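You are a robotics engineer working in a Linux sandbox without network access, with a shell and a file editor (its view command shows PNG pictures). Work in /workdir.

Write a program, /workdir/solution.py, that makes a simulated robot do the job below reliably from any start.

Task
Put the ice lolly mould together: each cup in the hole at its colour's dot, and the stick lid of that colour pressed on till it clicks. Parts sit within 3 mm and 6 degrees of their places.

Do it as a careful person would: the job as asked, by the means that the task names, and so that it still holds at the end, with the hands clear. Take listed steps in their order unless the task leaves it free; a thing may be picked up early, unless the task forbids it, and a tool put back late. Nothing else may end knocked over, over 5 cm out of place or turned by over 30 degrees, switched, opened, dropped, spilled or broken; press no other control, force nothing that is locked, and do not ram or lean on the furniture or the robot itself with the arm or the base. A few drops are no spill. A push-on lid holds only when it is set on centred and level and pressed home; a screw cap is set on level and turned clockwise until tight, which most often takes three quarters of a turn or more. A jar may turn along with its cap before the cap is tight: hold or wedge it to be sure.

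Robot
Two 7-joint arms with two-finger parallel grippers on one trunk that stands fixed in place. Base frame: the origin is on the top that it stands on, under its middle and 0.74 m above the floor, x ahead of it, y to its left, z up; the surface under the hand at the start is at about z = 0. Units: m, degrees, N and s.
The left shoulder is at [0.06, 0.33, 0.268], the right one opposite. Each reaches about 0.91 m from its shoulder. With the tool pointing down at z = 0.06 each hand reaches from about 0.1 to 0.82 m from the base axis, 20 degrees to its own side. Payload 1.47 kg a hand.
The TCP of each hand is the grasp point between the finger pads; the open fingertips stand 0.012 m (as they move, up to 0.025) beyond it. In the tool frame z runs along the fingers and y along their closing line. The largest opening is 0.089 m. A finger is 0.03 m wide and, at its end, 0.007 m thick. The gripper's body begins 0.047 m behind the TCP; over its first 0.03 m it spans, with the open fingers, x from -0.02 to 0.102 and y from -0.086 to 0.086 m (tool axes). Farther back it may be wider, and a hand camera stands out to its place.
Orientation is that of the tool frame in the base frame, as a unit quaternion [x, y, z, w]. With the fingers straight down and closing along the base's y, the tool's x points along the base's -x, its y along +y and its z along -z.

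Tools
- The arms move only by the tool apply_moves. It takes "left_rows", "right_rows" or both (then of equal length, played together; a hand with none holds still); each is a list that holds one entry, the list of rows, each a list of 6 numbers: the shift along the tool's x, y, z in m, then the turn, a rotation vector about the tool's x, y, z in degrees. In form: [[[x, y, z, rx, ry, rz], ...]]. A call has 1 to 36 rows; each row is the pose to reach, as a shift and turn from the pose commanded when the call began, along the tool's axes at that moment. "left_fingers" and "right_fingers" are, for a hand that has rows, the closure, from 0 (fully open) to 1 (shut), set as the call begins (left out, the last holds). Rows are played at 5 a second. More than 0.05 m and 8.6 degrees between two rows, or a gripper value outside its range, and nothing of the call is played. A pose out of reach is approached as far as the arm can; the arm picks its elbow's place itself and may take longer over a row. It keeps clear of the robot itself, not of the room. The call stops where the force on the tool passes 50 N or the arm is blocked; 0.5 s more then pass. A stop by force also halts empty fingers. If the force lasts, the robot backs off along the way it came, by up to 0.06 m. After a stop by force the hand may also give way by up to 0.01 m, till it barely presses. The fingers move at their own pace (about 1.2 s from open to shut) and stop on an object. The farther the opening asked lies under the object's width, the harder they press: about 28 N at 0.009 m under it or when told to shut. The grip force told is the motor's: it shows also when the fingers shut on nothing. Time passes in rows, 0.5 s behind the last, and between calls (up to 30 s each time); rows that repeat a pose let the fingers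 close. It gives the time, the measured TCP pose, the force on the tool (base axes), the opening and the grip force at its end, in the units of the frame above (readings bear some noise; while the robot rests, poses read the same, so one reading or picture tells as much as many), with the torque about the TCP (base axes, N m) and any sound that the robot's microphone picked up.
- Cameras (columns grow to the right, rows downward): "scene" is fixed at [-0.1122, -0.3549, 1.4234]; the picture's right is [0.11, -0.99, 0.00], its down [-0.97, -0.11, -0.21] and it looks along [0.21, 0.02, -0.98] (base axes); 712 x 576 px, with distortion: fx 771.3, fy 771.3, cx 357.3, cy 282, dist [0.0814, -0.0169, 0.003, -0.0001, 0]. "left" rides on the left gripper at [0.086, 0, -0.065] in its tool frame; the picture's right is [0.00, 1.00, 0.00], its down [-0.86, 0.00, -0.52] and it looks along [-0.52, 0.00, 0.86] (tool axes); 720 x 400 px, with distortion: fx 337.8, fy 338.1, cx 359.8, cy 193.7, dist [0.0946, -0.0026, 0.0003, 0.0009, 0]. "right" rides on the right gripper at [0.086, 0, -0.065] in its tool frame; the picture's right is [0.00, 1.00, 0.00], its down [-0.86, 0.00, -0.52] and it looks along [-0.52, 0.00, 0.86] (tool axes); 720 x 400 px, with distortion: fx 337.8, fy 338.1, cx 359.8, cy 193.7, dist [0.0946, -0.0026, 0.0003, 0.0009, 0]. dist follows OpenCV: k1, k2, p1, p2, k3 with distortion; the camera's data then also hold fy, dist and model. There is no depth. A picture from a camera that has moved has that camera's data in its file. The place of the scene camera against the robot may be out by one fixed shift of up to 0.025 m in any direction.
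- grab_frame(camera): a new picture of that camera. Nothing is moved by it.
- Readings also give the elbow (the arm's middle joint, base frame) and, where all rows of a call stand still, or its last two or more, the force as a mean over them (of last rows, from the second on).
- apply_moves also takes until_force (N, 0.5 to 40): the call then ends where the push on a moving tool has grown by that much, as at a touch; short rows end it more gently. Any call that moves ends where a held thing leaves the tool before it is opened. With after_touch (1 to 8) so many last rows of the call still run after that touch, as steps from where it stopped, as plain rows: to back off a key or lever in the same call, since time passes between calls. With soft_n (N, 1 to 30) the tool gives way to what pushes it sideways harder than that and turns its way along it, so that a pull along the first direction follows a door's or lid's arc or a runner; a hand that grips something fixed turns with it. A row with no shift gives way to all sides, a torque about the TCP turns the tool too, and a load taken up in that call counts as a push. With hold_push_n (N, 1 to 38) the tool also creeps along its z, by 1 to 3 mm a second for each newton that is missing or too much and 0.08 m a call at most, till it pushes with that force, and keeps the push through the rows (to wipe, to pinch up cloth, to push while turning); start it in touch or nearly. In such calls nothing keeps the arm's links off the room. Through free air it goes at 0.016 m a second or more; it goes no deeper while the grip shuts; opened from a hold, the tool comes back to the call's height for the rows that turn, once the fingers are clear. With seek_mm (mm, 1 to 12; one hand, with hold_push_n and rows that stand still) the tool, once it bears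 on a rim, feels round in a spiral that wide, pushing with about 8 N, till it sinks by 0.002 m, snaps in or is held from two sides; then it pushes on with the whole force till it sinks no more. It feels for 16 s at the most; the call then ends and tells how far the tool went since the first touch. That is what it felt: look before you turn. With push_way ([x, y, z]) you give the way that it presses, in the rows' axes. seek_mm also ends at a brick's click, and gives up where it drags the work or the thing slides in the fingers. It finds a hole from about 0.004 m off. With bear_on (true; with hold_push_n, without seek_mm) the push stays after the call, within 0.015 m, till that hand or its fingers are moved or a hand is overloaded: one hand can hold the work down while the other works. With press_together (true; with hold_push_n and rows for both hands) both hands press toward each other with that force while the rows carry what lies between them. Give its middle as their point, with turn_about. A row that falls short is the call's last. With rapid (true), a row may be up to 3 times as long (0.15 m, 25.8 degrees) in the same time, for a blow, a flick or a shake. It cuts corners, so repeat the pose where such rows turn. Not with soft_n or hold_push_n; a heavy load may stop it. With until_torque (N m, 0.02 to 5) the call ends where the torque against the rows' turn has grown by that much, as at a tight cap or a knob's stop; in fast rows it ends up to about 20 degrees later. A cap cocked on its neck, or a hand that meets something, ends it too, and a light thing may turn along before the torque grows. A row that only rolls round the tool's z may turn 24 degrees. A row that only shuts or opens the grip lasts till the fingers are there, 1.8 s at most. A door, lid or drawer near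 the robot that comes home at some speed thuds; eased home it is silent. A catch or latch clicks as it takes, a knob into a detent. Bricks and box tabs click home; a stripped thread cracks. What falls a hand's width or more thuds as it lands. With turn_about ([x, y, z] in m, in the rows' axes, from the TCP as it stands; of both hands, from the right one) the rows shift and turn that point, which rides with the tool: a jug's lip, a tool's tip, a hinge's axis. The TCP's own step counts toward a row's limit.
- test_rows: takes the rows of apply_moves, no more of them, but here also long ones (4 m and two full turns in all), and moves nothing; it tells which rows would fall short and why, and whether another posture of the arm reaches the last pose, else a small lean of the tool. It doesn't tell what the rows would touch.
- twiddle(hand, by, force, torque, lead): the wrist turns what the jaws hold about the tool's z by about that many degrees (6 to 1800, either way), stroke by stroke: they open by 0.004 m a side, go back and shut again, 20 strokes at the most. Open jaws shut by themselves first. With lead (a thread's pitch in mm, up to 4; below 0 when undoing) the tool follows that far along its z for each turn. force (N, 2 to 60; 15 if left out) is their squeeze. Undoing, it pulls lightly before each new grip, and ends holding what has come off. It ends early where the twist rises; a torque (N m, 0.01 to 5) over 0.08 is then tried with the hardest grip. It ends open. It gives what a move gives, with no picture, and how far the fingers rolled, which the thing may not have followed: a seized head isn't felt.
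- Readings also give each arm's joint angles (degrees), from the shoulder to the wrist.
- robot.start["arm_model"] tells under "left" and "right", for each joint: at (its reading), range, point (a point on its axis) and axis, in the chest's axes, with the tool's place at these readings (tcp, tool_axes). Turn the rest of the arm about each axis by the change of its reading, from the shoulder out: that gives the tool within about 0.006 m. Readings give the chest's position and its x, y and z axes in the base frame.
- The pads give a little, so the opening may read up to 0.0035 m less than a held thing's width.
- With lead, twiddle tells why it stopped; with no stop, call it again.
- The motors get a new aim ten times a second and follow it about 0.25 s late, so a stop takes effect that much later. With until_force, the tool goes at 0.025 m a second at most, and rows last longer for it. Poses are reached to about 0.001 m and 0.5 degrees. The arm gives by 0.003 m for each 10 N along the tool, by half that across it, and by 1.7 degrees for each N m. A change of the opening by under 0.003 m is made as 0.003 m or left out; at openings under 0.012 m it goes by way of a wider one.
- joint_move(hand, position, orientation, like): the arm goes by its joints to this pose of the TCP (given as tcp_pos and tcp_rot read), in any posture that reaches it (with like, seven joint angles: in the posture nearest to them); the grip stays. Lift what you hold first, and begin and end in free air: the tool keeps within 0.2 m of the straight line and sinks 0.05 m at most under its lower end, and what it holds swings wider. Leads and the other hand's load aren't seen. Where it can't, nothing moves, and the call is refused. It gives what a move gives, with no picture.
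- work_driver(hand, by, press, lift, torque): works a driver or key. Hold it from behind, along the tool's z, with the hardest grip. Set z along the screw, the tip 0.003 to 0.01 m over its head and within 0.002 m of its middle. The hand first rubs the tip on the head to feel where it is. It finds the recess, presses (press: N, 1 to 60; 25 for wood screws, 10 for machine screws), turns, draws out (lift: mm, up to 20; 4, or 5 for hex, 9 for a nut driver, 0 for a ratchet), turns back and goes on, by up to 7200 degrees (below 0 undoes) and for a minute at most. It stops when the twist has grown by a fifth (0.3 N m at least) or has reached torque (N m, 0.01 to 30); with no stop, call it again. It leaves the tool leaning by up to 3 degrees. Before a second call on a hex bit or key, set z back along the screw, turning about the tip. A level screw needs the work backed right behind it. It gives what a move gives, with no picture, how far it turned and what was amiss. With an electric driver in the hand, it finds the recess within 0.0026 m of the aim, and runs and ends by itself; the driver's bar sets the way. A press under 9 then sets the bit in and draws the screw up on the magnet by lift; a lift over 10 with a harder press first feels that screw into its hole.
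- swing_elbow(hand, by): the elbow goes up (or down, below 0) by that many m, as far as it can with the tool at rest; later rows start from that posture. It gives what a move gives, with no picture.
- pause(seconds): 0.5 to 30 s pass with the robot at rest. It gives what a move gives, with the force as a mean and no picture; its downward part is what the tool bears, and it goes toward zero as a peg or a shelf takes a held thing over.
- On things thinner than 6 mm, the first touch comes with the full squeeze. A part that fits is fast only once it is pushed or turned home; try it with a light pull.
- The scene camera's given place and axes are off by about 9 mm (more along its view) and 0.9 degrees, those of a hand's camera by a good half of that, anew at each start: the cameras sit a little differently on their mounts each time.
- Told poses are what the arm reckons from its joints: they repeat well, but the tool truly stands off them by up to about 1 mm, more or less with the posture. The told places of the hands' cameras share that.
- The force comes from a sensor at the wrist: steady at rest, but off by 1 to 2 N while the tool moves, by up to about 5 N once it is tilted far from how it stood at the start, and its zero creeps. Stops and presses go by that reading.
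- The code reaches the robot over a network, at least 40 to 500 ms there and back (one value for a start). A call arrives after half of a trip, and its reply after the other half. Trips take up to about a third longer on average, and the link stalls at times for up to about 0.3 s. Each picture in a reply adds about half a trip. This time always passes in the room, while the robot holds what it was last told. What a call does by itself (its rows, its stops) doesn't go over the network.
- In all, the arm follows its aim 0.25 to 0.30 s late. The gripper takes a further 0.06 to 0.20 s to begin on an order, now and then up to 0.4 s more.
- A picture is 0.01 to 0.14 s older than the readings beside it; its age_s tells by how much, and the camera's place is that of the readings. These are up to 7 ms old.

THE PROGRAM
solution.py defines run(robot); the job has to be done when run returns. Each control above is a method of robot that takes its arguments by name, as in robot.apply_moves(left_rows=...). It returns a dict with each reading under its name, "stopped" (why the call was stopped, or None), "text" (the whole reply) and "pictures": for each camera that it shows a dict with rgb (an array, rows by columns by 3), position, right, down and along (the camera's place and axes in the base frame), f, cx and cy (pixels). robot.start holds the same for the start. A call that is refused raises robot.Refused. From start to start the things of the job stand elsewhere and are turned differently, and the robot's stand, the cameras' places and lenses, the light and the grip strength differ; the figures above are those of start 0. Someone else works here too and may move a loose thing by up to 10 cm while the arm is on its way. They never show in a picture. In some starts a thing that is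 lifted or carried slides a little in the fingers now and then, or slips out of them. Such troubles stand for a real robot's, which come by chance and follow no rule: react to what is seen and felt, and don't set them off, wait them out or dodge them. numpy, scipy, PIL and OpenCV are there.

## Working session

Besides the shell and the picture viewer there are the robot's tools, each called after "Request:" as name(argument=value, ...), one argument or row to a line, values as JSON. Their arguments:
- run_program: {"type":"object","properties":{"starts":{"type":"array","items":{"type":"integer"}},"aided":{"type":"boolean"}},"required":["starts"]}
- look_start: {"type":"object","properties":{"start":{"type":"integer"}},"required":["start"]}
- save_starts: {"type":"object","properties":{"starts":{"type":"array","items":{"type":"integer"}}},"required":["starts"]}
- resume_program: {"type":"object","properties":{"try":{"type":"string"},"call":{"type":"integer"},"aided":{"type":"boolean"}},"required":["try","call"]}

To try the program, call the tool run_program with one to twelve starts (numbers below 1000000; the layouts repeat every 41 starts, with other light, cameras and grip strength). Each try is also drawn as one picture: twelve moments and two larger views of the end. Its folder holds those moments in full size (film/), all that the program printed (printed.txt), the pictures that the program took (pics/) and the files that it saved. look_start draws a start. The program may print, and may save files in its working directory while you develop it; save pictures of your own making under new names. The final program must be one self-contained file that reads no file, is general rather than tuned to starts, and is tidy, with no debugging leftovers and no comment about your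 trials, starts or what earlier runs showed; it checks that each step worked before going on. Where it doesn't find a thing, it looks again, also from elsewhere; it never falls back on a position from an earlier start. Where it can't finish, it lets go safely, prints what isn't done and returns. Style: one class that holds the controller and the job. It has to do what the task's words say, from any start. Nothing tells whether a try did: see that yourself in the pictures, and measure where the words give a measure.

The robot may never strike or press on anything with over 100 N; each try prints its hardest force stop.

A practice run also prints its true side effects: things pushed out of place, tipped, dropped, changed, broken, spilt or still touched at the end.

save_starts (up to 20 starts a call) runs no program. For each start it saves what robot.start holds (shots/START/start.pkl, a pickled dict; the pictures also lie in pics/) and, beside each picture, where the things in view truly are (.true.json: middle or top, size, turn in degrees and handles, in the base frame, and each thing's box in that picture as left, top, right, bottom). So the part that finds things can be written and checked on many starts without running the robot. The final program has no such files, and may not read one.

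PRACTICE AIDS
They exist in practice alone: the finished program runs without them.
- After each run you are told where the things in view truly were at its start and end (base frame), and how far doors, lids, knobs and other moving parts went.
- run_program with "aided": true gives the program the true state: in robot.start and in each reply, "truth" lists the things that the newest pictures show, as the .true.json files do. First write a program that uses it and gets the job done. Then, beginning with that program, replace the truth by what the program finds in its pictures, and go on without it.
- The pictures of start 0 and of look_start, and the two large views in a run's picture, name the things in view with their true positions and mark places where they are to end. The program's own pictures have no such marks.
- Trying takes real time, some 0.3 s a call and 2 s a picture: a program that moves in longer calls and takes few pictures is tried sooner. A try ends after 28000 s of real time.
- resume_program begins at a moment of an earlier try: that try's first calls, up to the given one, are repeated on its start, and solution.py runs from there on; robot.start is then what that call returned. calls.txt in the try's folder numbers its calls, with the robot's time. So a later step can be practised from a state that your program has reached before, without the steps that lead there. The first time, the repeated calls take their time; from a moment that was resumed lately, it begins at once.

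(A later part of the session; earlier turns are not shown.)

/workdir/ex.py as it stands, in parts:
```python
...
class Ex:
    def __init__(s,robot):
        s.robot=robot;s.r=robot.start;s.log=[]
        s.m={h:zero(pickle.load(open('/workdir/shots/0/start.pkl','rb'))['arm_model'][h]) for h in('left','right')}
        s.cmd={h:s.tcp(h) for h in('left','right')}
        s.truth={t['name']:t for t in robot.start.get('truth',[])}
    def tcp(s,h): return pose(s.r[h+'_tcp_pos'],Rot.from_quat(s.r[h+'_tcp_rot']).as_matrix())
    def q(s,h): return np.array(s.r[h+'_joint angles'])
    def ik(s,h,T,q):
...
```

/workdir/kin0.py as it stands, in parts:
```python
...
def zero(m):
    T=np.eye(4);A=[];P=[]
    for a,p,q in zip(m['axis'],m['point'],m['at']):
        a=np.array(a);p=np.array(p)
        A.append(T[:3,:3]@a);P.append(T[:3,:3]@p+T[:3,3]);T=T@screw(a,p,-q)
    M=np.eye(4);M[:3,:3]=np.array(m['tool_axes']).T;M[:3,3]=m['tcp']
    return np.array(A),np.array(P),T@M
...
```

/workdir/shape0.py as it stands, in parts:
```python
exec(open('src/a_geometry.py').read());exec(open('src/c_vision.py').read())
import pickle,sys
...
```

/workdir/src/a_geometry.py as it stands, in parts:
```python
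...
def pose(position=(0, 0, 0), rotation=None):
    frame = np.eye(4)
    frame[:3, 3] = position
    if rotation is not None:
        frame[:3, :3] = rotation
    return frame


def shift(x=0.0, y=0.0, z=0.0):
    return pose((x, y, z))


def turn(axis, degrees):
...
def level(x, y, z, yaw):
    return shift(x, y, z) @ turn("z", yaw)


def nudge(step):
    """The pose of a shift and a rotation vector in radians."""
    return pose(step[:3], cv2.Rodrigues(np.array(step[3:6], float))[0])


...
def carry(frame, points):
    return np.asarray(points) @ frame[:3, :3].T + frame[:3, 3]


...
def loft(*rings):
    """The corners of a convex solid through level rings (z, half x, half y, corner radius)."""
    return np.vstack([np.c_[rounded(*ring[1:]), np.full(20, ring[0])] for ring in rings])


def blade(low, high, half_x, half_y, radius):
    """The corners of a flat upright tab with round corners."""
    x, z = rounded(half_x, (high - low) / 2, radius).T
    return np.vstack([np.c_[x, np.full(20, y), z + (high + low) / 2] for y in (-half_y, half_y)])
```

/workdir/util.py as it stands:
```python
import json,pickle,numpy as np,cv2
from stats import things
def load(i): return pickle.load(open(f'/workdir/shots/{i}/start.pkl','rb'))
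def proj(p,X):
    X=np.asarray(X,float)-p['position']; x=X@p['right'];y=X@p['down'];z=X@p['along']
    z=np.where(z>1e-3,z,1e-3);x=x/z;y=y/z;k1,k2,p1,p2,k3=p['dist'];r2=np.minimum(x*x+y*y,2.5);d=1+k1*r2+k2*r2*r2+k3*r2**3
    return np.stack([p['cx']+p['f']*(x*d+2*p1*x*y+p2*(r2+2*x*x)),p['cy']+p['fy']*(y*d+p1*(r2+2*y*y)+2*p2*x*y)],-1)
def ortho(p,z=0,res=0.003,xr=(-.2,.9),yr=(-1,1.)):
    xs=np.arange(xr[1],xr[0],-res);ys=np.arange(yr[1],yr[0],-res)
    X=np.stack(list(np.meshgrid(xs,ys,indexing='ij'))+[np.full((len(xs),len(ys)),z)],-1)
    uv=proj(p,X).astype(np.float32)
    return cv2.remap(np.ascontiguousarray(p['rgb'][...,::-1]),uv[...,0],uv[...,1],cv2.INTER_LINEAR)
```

View /workdir/pics/m.png

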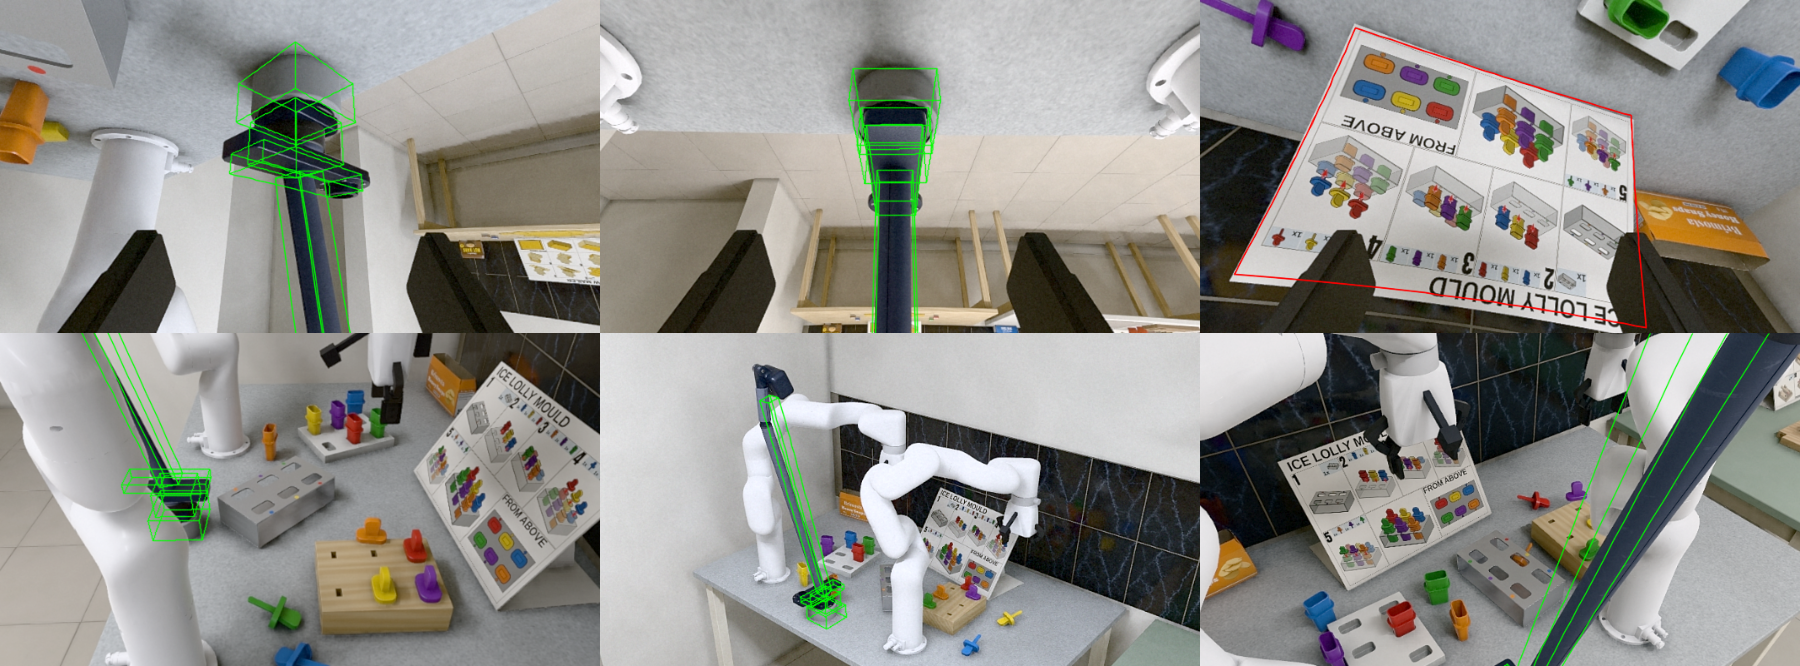

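```bash
cd /workdir; cat > src/b_models.py <<'E'
# ---------------------------------------------------------------- solids

def boxes(frame, sizes):
    """Boxes from rows (middle, half sizes, radius of the upright edges), as rows (middle, axes, sizes)."""
    sizes = np.array(sizes, float).reshape(-1, 7)
    return np.c_[carry(frame, sizes[:, :3]), np.tile(frame[:3, :3].ravel(), (len(sizes), 1)), sizes[:, 3:]]


def within_boxes(points, solids):
    """Points in the frame of each box."""
    axes = solids[:, 3:12].reshape(-1, 3, 3)
    local = (points.reshape(-1, 3) @ axes.transpose(1, 0, 2).reshape(3, -1)).reshape(-1, len(solids), 3)
    return local - np.einsum("bi,bij->bj", solids[:, :3], axes)


def box_distances(points, solids):
    over = np.abs(within_boxes(points, solids)) - solids[:, 12:15]
    x, y, z = over[..., 0] + solids[:, 15], over[..., 1] + solids[:, 15], over[..., 2]
    flat = np.hypot(np.maximum(x, 0), np.maximum(y, 0)) + np.minimum(np.maximum(x, y), 0) - solids[:, 15]
    return np.hypot(np.maximum(flat, 0), np.maximum(z, 0)) + np.minimum(np.maximum(flat, z), 0)


def clearance(centres, radii, solids, enough=0.05):
    """For each set of balls (sets, balls, 3), its least distance from the boxes, up to enough."""
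    least = np.full(len(centres), enough)
    low, high = centres.min(0), centres.max(0)
    span = np.linalg.norm(high - low, axis=1) / 2 + radii + enough
    radii = np.broadcast_to(radii, span.shape)
    near = box_distances((low + high) / 2, solids) < span[:, None]
    for k in np.flatnonzero(near.any(0)):
        balls = near[:, k]
        gaps = box_distances(centres[:, balls], solids[k:k + 1]).reshape(len(centres), -1) - radii[balls]
        least = np.minimum(least, gaps.min(1))
    return least


def ball_clearance(centres, radii, others, other_radii):
    """For each set of balls, its least distance from other balls (one set, or one for each)."""
    squares = ((centres ** 2).sum(-1)[..., None] + (others ** 2).sum(-1)[..., None, :]
               - 2 * centres @ np.swapaxes(others, -1, -2))
    return (np.sqrt(np.maximum(squares, 0)) - radii[:, None] - other_radii).min((1, 2))


def carry_all(frames, points):
    return points @ np.swapaxes(frames[:, :3, :3], 1, 2) + frames[:, None, :3, 3]


def blocked(eye, points, solids):
    """Which points lie behind or inside a box, as seen from the eye."""
    flat = points.reshape(-1, 3)
    middle = flat.mean(0)
    line = eye + np.linspace(0, 1, 16)[:, None] * (middle - eye)
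    span = np.linalg.norm(flat - middle, axis=1).max() + np.linalg.norm(middle - eye) / 30
    solids = solids[box_distances(line, solids).min(0) < span]
    if not len(solids):
        return np.zeros(points.shape[:-1], bool)
    start = within_boxes(eye, solids)
    way = within_boxes(flat, solids) - start + 1e-12
    half = solids[:, 12:15] - solids[:, 15:] * (0.1, 0.1, 0)
    a, b = (-half - start) / way, (half - start) / way
    enter, leave = np.minimum(a, b).max(2), np.maximum(a, b).min(2)
    return ((enter < leave) & (enter > 0) & (enter < 0.998)).any(1).reshape(points.shape[:-1])


# ---------------------------------------------------------------- the robot

WIDEST = 0.089
# Balls round an arm's links (link, x, y, z, radius), from its shoulder with all joints at zero; y is inward.
LINK_BALLS = np.array([
    (0, 0, 0, -0.24, 0.056), (0, 0, 0, -0.19, 0.05), (0, 0, 0, -0.15, 0.05), (0, 0, 0, -0.11, 0.05),
    (1, 0, 0, -0.06, 0.052), (1, 0, -0.005, 0, 0.058), (1, 0, 0.04, 0, 0.055),
    (2, 0, 0.08, 0, 0.058), (2, 0, 0.08, 0.06, 0.052), (2, 0, 0.06, 0.115, 0.055), (2, 0, 0.01, 0.13, 0.055),
    (2, 0, 0, 0.18, 0.05), (3, 0.02, 0, 0.235, 0.052), (3, 0.0525, 0.005, 0.293, 0.055),
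    (3, 0.0525, -0.035, 0.293, 0.05), (4, 0.0525, -0.078, 0.293, 0.052), (4, 0.015, -0.078, 0.335, 0.047),
    (4, -0.025, -0.078, 0.375, 0.05), (4, -0.025, -0.04, 0.375, 0.048), (4, -0.025, 0, 0.38, 0.052),
    (4, -0.025, 0, 0.44, 0.047), (5, -0.025, 0, 0.49, 0.045), (5, -0.025, -0.03, 0.535, 0.04),
    (5, -0.025, -0.06, 0.58, 0.036), (5, -0.025, -0.058, 0.6355, 0.046), (6, -0.025, -0.02, 0.6355, 0.046),
    (6, -0.025, 0.02, 0.6355, 0.05), (6, -0.065, 0, 0.63, 0.048), (6, -0.101, 0, 0.625, 0.052),
    (6, -0.101, 0, 0.68, 0.045)])
MAST = np.vstack([
    boxes(pose(), [(0, 0, 0.023, 0.047, 0.047, 0.023, 0.047), (0, 0, 0.065, 0.037, 0.037, 0.02, 0.03),
                   (-0.02, 0, 0.094, 0.08, 0.026, 0.014, 0.005), (0.06, 0.33, 0.006, 0.064, 0.064, 0.006, 0.064),
                   (0.06, -0.33, 0.006, 0.064, 0.064, 0.006, 0.064)]),
    boxes(shift(-0.005, 0, 0.1) @ turn("y", -14), [(0, 0, 0.42, 0.024, 0.02, 0.42, 0.015)])])


def fingertip(width):
    """How far the fingertips stand beyond the TCP at this opening."""
    return np.sqrt(0.055 ** 2 - (width / 2 - 0.008) ** 2) - 0.0295


def knuckle(width):
    """The y and z of the outermost corner of a finger's linkage."""
    return 0.044 + 0.39 * width, -0.042 - 0.3 * width


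def hand_balls(width):
    """Balls (x, y, z, radius) round the gripper at this opening, in the tool frame."""
    pad, tip, (corner_y, corner_z) = width / 2, fingertip(width), knuckle(width)
    side = [(x, pad + 0.0035, tip - z, 0.0035)
            for x in np.linspace(-0.0118, 0.0118, 5) for z in np.linspace(0.0033, 0.038, 6)]
    side += [(0, pad + 0.007, tip - z, 0.0065) for z in (0.017, 0.027, 0.037)]
    side += [(x, pad + 0.01, tip - 0.047, 0.008) for x in (-0.007, 0.007)]
    side += [(0, *point, 0.009) for point in np.linspace((pad + 0.02, tip - 0.052), (corner_y, corner_z), 3)]
    side += [(0, (corner_y + 0.04) / 2, corner_z - 0.008, 0.01), (0, 0.04, -0.17, 0.02)]
    side += [(x, y, -0.058, 0.012) for x in (-0.011, 0.016) for y in (0.008, 0.025, 0.041)]
    side += [(0.002, 0.024, -0.085, 0.033), (0, 0.015, -0.12, 0.039)]
    side = np.array(side)
    middle = [(0, 0, -0.155, 0.044), (-0.04, 0, -0.095, 0.023), (-0.04, 0, -0.11, 0.023),
              (0.091, 0, -0.081, 0.02), (0.068, 0, -0.1, 0.011), (0.05, 0, -0.113, 0.011)]
    return np.vstack([side, side * (1, -1, 1, 1), middle])


def hand_boxes(tool, width):
    """What of a gripper can hide things from a camera."""
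    pad, tip = width / 2, fingertip(width)
    side = np.array([(0, pad + 0.004, tip - 0.021, 0.016, 0.0045, 0.022, 0),
                     (0, pad + 0.01, tip - 0.027, 0.009, 0.005, 0.017, 0),
                     (0, pad + 0.012, tip - 0.052, 0.016, 0.012, 0.012, 0),
                     (0, pad + 0.035, tip - 0.064, 0.009, 0.017, 0.014, 0)])
    body = (0, 0, -0.11, 0.034, 0.053, 0.063, 0)
    return boxes(tool, np.vstack([side, side * (1, -1, 1, 1, 1, 1, 1), body]))


def build_arm(model, chest):
    """An arm's axes, tool and balls with all joints at zero, in the base frame."""
    undo, axes, points = chest, [], []
    for axis, point, angle in zip(np.array(model["axis"]), np.array(model["point"]), model["at"]):
        axis = axis / np.linalg.norm(axis)
        axes.append(undo[:3, :3] @ axis)
        points.append(carry(undo, point))
        undo = undo @ pose(point) @ nudge(np.r_[0, 0, 0, -np.radians(angle) * axis]) @ pose(-point)
    tool = undo @ pose(model["tcp"], Rotation.from_matrix(np.array(model["tool_axes"]).T).as_matrix())
    side = np.sign(points[0][1])
    limits = np.array(model["range"], float) + (4, -4)
    limits[3] = 12, 174
    return Record(axes=np.array(axes), points=np.array(points), tool=tool, side=side, low=limits[:, 0],
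                  high=limits[:, 1], links=LINK_BALLS[:, 0].astype(int), radii=LINK_BALLS[:, 4],
                  balls=points[0] + LINK_BALLS[:, 1:4] * (1, -side, 1),
                  crosses=np.array([np.cross(np.eye(3), axis) for axis in axes]))


def link_frames(arm, joints):
    """For postures (n, 7), the displacement of the base and of each link: (n, 8, 4, 4)."""
    angles = np.radians(joints)[..., None, None]
    turns = np.eye(3) + np.sin(angles) * arm.crosses + (1 - np.cos(angles)) * (arm.crosses @ arm.crosses)
    steps = np.tile(np.eye(4), (len(joints), 8, 1, 1))
    steps[:, 1:, :3, :3] = turns
    steps[:, 1:, :3, 3] = arm.points - (turns @ arm.points[..., None])[..., 0]
    for k in range(2, 8):
        steps[:, k] = steps[:, k - 1] @ steps[:, k]
    return steps


def tool_at(arm, joints):
    return link_frames(arm, np.array([joints]))[0, 7] @ arm.tool


def arm_balls(arm, joints):
    """For postures (n, 7), the centres of the links' balls and the tool poses."""
    frames = link_frames(arm, joints)
    owners = frames[:, arm.links]
    return (owners[..., :3, :3] @ arm.balls[..., None])[..., 0] + owners[..., :3, 3], frames[:, 7] @ arm.tool


def solve_arm(arm, tools, seeds):
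    """Postures near the seeds that reach these tool poses, and which of them do."""
    joints = np.array(seeds, float)
    errors = np.ones(len(joints))
    active = np.arange(len(joints))
    for _ in range(30):
        frames = link_frames(arm, joints[active])
        tool = frames[:, 7] @ arm.tool
        error = np.c_[tools[active, :3, 3] - tool[:, :3, 3], 0.25 * (tools[active, :3, 2] - tool[:, :3, 2])]
        errors[active] = np.linalg.norm(error, axis=1)
        axes = (frames[:, :6, :3, :3] @ arm.axes[:6, :, None])[..., 0]
        points = (frames[:, :6, :3, :3] @ arm.points[:6, :, None])[..., 0] + frames[:, :6, :3, 3]
        slope = np.concatenate([np.cross(axes, tool[:, None, :3, 3] - points),
                                0.25 * np.cross(axes, tool[:, None, :3, 2])], axis=2)
        step = np.linalg.solve(slope @ np.swapaxes(slope, 1, 2) + 2e-4 * np.eye(6), slope @ error[..., None])[..., 0]
        step *= np.minimum(1, 0.4 / (np.abs(step).max(1, keepdims=True) + 1e-9))
        joints[active, :6] = np.clip(joints[active, :6] + np.degrees(step), arm.low[:6], arm.high[:6])
        active = active[errors[active] > 2e-4]
        if not len(active):
            break
    tool = link_frames(arm, joints)[:, 7] @ arm.tool
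    roll = np.arctan2((tools[:, :3, 0] * tool[:, :3, 1]).sum(1), (tools[:, :3, 0] * tool[:, :3, 0]).sum(1))
    joints[:, 6] = (joints[:, 6] + np.degrees(roll) * np.sign(arm.axes[6] @ arm.tool[:3, 2]) + 180) % 360 - 180
    return joints, (errors < 1e-3) & (joints[:, 6] > arm.low[6]) & (joints[:, 6] < arm.high[6])


def seed_postures(arm, tools):
    """Elbow-up postures to start from, with the elbow swung to several sides: (n, kinds, 7)."""
    wrists = tools[:, :3, 3] - 0.24 * tools[:, :3, 2] - arm.points[0]
    bearing = -arm.side * np.degrees(np.arctan2(wrists[:, 1], wrists[:, 0]))
    extent = np.clip(np.hypot(wrists[:, 0], wrists[:, 1]), 0.15, 0.7)
    shoulder, elbow = np.interp(extent, (0.15, 0.7), (-55, 45)), np.interp(extent, (0.15, 0.7), (168, 60))
    kinds = [np.c_[bearing + swing, shoulder, np.full(len(tools), -swing), elbow,
                   np.tile((0, 75, 0), (len(tools), 1))] for swing in (0, 35, -35, 70, -70)]
    return np.stack(kinds, axis=1)


# ---------------------------------------------------------------- the things

PLATE = 0.066
HOLES = np.array([(x, y, PLATE) for y in (0.032, -0.032) for x in (-0.07, 0, 0.07)])
DOTS = HOLES * (1, 1.75, 1)
DOT_AREA = np.pi * 0.0045 ** 2
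CUP_SEAT = -0.055       # a seated cup's foot, from the middle of its hole
LID_SEAT = 0.078        # the lower edge of a lid that is pressed home, from its cup's foot
STAND = [(0, 0, 0.065, 0.113, 0.0615, 0.001, 0), (-0.112, 0, 0.033, 0.001, 0.0615, 0.033, 0),
         (0.112, 0, 0.033, 0.001, 0.0615, 0.033, 0)]
LEAFLET_FACE = turn("y", 25) @ shift(z=0.146)
# The other things on the table: the face that each is found by (its pose and half sizes), its boxes,
# and the ranges of x and heading to look in.
FIXTURES = {
    "leaflet": Record(face=LEAFLET_FACE @ turn("y", -90), half=(0.146, 0.21), x=(0.42, 0.62), yaw=(-16, 16),
                      solids=[(LEAFLET_FACE, (0.02, 0, 0, 0.021, 0.212, 0.148, 0)),
                              (pose(), (0.13, 0, 0.08, 0.065, 0.212, 0.08, 0))]),
    "block": Record(face=shift(z=0.056), half=(0.1, 0.08), x=(0.1, 0.56), yaw=(-90, 82),
                    solids=[(pose(), (0, 0, 0.028, 0.1, 0.08, 0.028, 0))]),
    "drainer": Record(face=shift(z=0.024), half=(0.1, 0.08), x=(0.1, 0.56), yaw=(-90, 82),
                      solids=[(pose(), (0, 0, 0.012, 0.1, 0.08, 0.012, 0))]),
    "carton": Record(face=shift(z=0.055) @ turn("y", -90), half=(0.055, 0.1075), x=(0.52, 0.7), yaw=(-24, 24),
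                     solids=[(pose(), (0.028, 0, 0.06, 0.035, 0.115, 0.06, 0))])}


def build_grasps(shape, sites):
    """All the ways to take a part by these sites: the tool's pose in the part's frame, and how good each is."""
    grasps = []
    solids = boxes(pose(), shape.sizes)
    for (name, height, closing, width, reaches, cost), angle, flip in product(sites, range(-180, 180, 15), (0, 180)):
        for rank, reach in enumerate(reaches):
            tool = (shift(z=height) @ turn("z", 90 if closing == "x" else 0) @ turn("y", 180 + angle)
                    @ turn("z", flip) @ shift(z=reach - fingertip(width)))
            balls = hand_balls(width + 0.006)
            if clearance(carry(tool, balls[:, :3])[None], balls[:, 3], solids)[0] > 0.0012:
                final = name in ("neck", "handle") and abs(angle) <= 30
                grasps.append(Record(site=name, tool=tool, width=width, angle=angle, rank=rank, final=final,
                                     cost=cost + 0.15 * rank + (0.02 * abs(angle) if final else 0)))
    return grasps


def build_shape(solids, sizes, tilts, sites):
    shape = Record(solids=solids, sizes=sizes, corners=np.vstack(solids))
    filling = np.vstack([row[:3] + np.array(list(product(*[
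        np.linspace(-half, half, int(half / 0.0045) + 2) * 0.85 for half in row[3:6]]))) for row in np.array(sizes)])
    filling = filling[box_distances(filling, boxes(pose(), sizes)).min(1) < -1e-4]
    shape.filling = filling[np.random.default_rng(0).permutation(len(filling))[:150]]
    shape.skin = np.vstack([shape.corners[::2], shape.filling[:60]])
    shape.middle = shape.filling.mean(0)
    shape.rests = [shift(z=-carry(tilt, shape.corners)[:, 2].min()) @ tilt for tilt in tilts]
    shape.grasps = build_grasps(shape, sites)
    return shape


def build_shapes():
    """A cup's frame lies in its foot and a lid's in its lower edge; x runs along them and z up."""
    cup = build_shape(
        [loft((0, 0.0195, 0.0088, 0.005), (0.055, 0.0224, 0.0115, 0.008)),
         loft((0.055, 0.0275, 0.0168, 0.013), (0.0575, 0.0275, 0.0168, 0.013)),
         loft((0.0575, 0.0226, 0.0122, 0.0085), (0.085, 0.0236, 0.013, 0.009))],
        [(0, 0, 0.0275, 0.0215, 0.0107, 0.0275, 0.006), (0, 0, 0.0562, 0.0275, 0.017, 0.0013, 0.013),
         (0, 0, 0.0712, 0.0235, 0.013, 0.0138, 0.009)],
        [pose(), turn("x", 82), turn("y", 82), turn("x", 180)],
        [("neck", 0.072, "y", 0.026, (0.011, 0.007, 0.002), 0), ("neck", 0.072, "x", 0.047, (0.011, 0.007), 0.8),
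         ("body", 0.028, "x", 0.043, (0.01, 0.005), 0), ("body", 0.028, "y", 0.022, (0.015, 0.008), 0.2)])
    lid = build_shape(
        [loft((0, 0.0273, 0.0166, 0.0125), (0.0095, 0.0273, 0.0166, 0.0125)),
         blade(0, 0.0442, 0.0133, 0.0053, 0.006), blade(-0.048, 0.009, 0.005, 0.0016, 0.0047)],
        [(0, 0, 0.0048, 0.0273, 0.0167, 0.0048, 0.0125), (0, 0, 0.0268, 0.0135, 0.006, 0.0173, 0),
         (0, 0, -0.024, 0.005, 0.0016, 0.024, 0)],
        [pose(), turn("x", 108), turn("y", 114), turn("x", 72)],
        [("handle", 0.028, "y", 0.012, (0.0155, 0.011, 0.006), 0), ("skirt", 0.005, "x", 0.0545, (0.013, 0.008), 0),
         ("skirt", 0.005, "y", 0.0335, (0.015, 0.004), 0.2), ("stick", -0.028, "x", 0.01, (0.012, 0.006), 0.3),
         ("stick", -0.028, "y", 0.0032, (0.014, 0.008), 0.3), ("edges", 0.028, "x", 0.027, (0.012, 0.005), 1.0)])
    return {"cup": cup, "lid": lid}


E
cat > t.py <<'E'
import time
for f in 'a_geometry','b_models':exec(open(f'src/{f}.py').read())
import util
t=time.time();S=build_shapes();print(time.time()-t,{k:(len(s.grasps),sum(g.final for g in s.grasps),len(s.filling),s.middle) for k,s in S.items()})
d=util.load(3)
for h in HANDS:
    arm=build_arm(d['arm_model'][h],pose(d['chest position'],np.array(d['chest axes']).T));q=np.array(d[h+'_joint angles'])
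    print(tool_at(arm,q)[:3,3],d[h+'_tcp_pos'])
    rng=np.random.default_rng(0);T=np.array([level(rng.uniform(.1,.6),rng.uniform(-.4,.4),.1,rng.uniform(0,360))@turn('y',180+rng.uniform(0,45)) for _ in range(400)])
    t=time.time();sd=seed_postures(arm,T);J,ok=solve_arm(arm,np.repeat(T,5,0),sd.reshape(-1,7));print(time.time()-t,ok.reshape(-1,5).mean(0),ok.reshape(-1,5).any(1).mean())
    print(np.abs(arm_balls(arm,J)[1]-np.repeat(T,5,0))[ok].max())
E
python3 t.py
```

```text
0.2547574043273926 {'cup': (186, 42, 150, array([-1.31496349e-03,  1.34111111e-05,  4.71790286e-02])), 'lid': (414, 22, 150, array([-0.00040828, -0.00010172,  0.00687302]))}
[0.38321227 0.25943977 0.301663  ] [0.383, 0.2591, 0.3017]
0.07589507102966309 [0.695  0.685  0.6825 0.6925 0.6775] 0.7475
0.0024949349175496516
[ 0.38245947 -0.08528481  0.31700433] [0.3826, -0.086, 0.3166]
0.060950279235839844 [0.7075 0.7225 0.715  0.7325 0.7275] 0.7775
0.00028729407926472716
```

```bash
cd /workdir; ls; ls src runs; cat src/a_geometry.py
```

```text
__pycache__
cal0.py
col0.py
ex.py
g1.py
kin0.py
ov.py
pics
runs
shape0.py
shape1.py
shots
solution.py
src
start0
stats.py
t.py
util.py
runs:
004_start0
005_start5
006_start5
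007_start3

src:
a_geometry.py
b_models.py
c_vision.py
"""Puts the ice lolly mould together with two arms.

The hand cameras are calibrated on the stand's dots, and every cup and lid is found by fitting its
outline to the pictures. A part that lies on its side is passed from hand to hand to bring it upright.
All moves are checked beforehand against a model of the arms and of what stands on the table.
"""
from itertools import product
from types import SimpleNamespace as Record

import cv2
import numpy as np
from scipy.optimize import least_squares
from scipy.spatial.transform import Rotation

HANDS = ("left", "right")
OTHER = {"left": "right", "right": "left"}
COLOURS = ("red", "yellow", "blue", "green", "purple", "orange")
WOOD = len(COLOURS)
UP = np.array([0.0, 0.0, 1.0])


# ---------------------------------------------------------------- poses

def pose(position=(0, 0, 0), rotation=None):
    frame = np.eye(4)
    frame[:3, 3] = position
    if rotation is not None:
        frame[:3, :3] = rotation
    return frame


def shift(x=0.0, y=0.0, z=0.0):
    return pose((x, y, z))


def turn(axis, degrees):
    i = "xyz".index(axis)
    j, k = (i + 1) % 3, (i + 2) % 3
    frame = np.eye(4)
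    frame[j, j] = frame[k, k] = np.cos(np.radians(degrees))
    frame[k, j] = np.sin(np.radians(degrees))
    frame[j, k] = -frame[k, j]
    return frame


def level(x, y, z, yaw):
    return shift(x, y, z) @ turn("z", yaw)


def nudge(step):
    """The pose of a shift and a rotation vector in radians."""
    return pose(step[:3], cv2.Rodrigues(np.array(step[3:6], float))[0])


def inverse(frame):
    return pose(-frame[:3, :3].T @ frame[:3, 3], frame[:3, :3].T)


def carry(frame, points):
    return np.asarray(points) @ frame[:3, :3].T + frame[:3, 3]


def rotation_vector(rotation):
    return cv2.Rodrigues(np.ascontiguousarray(rotation))[0].ravel()


def heading(frame):
    return np.degrees(np.arctan2(frame[1, 0], frame[0, 0]))


def lean(frame):
    """Degrees between a frame's z and the vertical."""
    return np.degrees(np.arccos(np.clip(frame[2, 2], -1, 1)))


def apart(a, b):
    """Metres and degrees between two poses."""
    return (np.linalg.norm(a[:3, 3] - b[:3, 3]),
            np.degrees(np.linalg.norm(rotation_vector(a[:3, :3].T @ b[:3, :3]))))


def twin(frame, like):
    """Cups and lids look the same after half a turn: the one of the two poses that is nearer to like."""
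    return frame if np.trace(frame[:3, :2].T @ like[:3, :2]) >= 0 else frame @ turn("z", 180)


def between(a, b, share):
    step = inverse(a) @ b
    return a @ nudge(share * np.r_[step[:3, 3], rotation_vector(step[:3, :3])])


def rounded(half_a, half_b, radius):
    """The outline of a rectangle with round corners."""
    points = []
    for k, (sa, sb) in enumerate(((1, 1), (-1, 1), (-1, -1), (1, -1))):
        angles = np.radians(90 * k + np.linspace(0, 90, 5))
        points.append(np.c_[sa * (half_a - radius) + radius * np.cos(angles),
                            sb * (half_b - radius) + radius * np.sin(angles)])
    return np.vstack(points)


def loft(*rings):
    """The corners of a convex solid through level rings (z, half x, half y, corner radius)."""
    return np.vstack([np.c_[rounded(*ring[1:]), np.full(20, ring[0])] for ring in rings])


def blade(low, high, half_x, half_y, radius):
    """The corners of a flat upright tab with round corners."""
    x, z = rounded(half_x, (high - low) / 2, radius).T
    return np.vstack([np.c_[x, np.full(20, y), z + (high + low) / 2] for y in (-half_y, half_y)])
```

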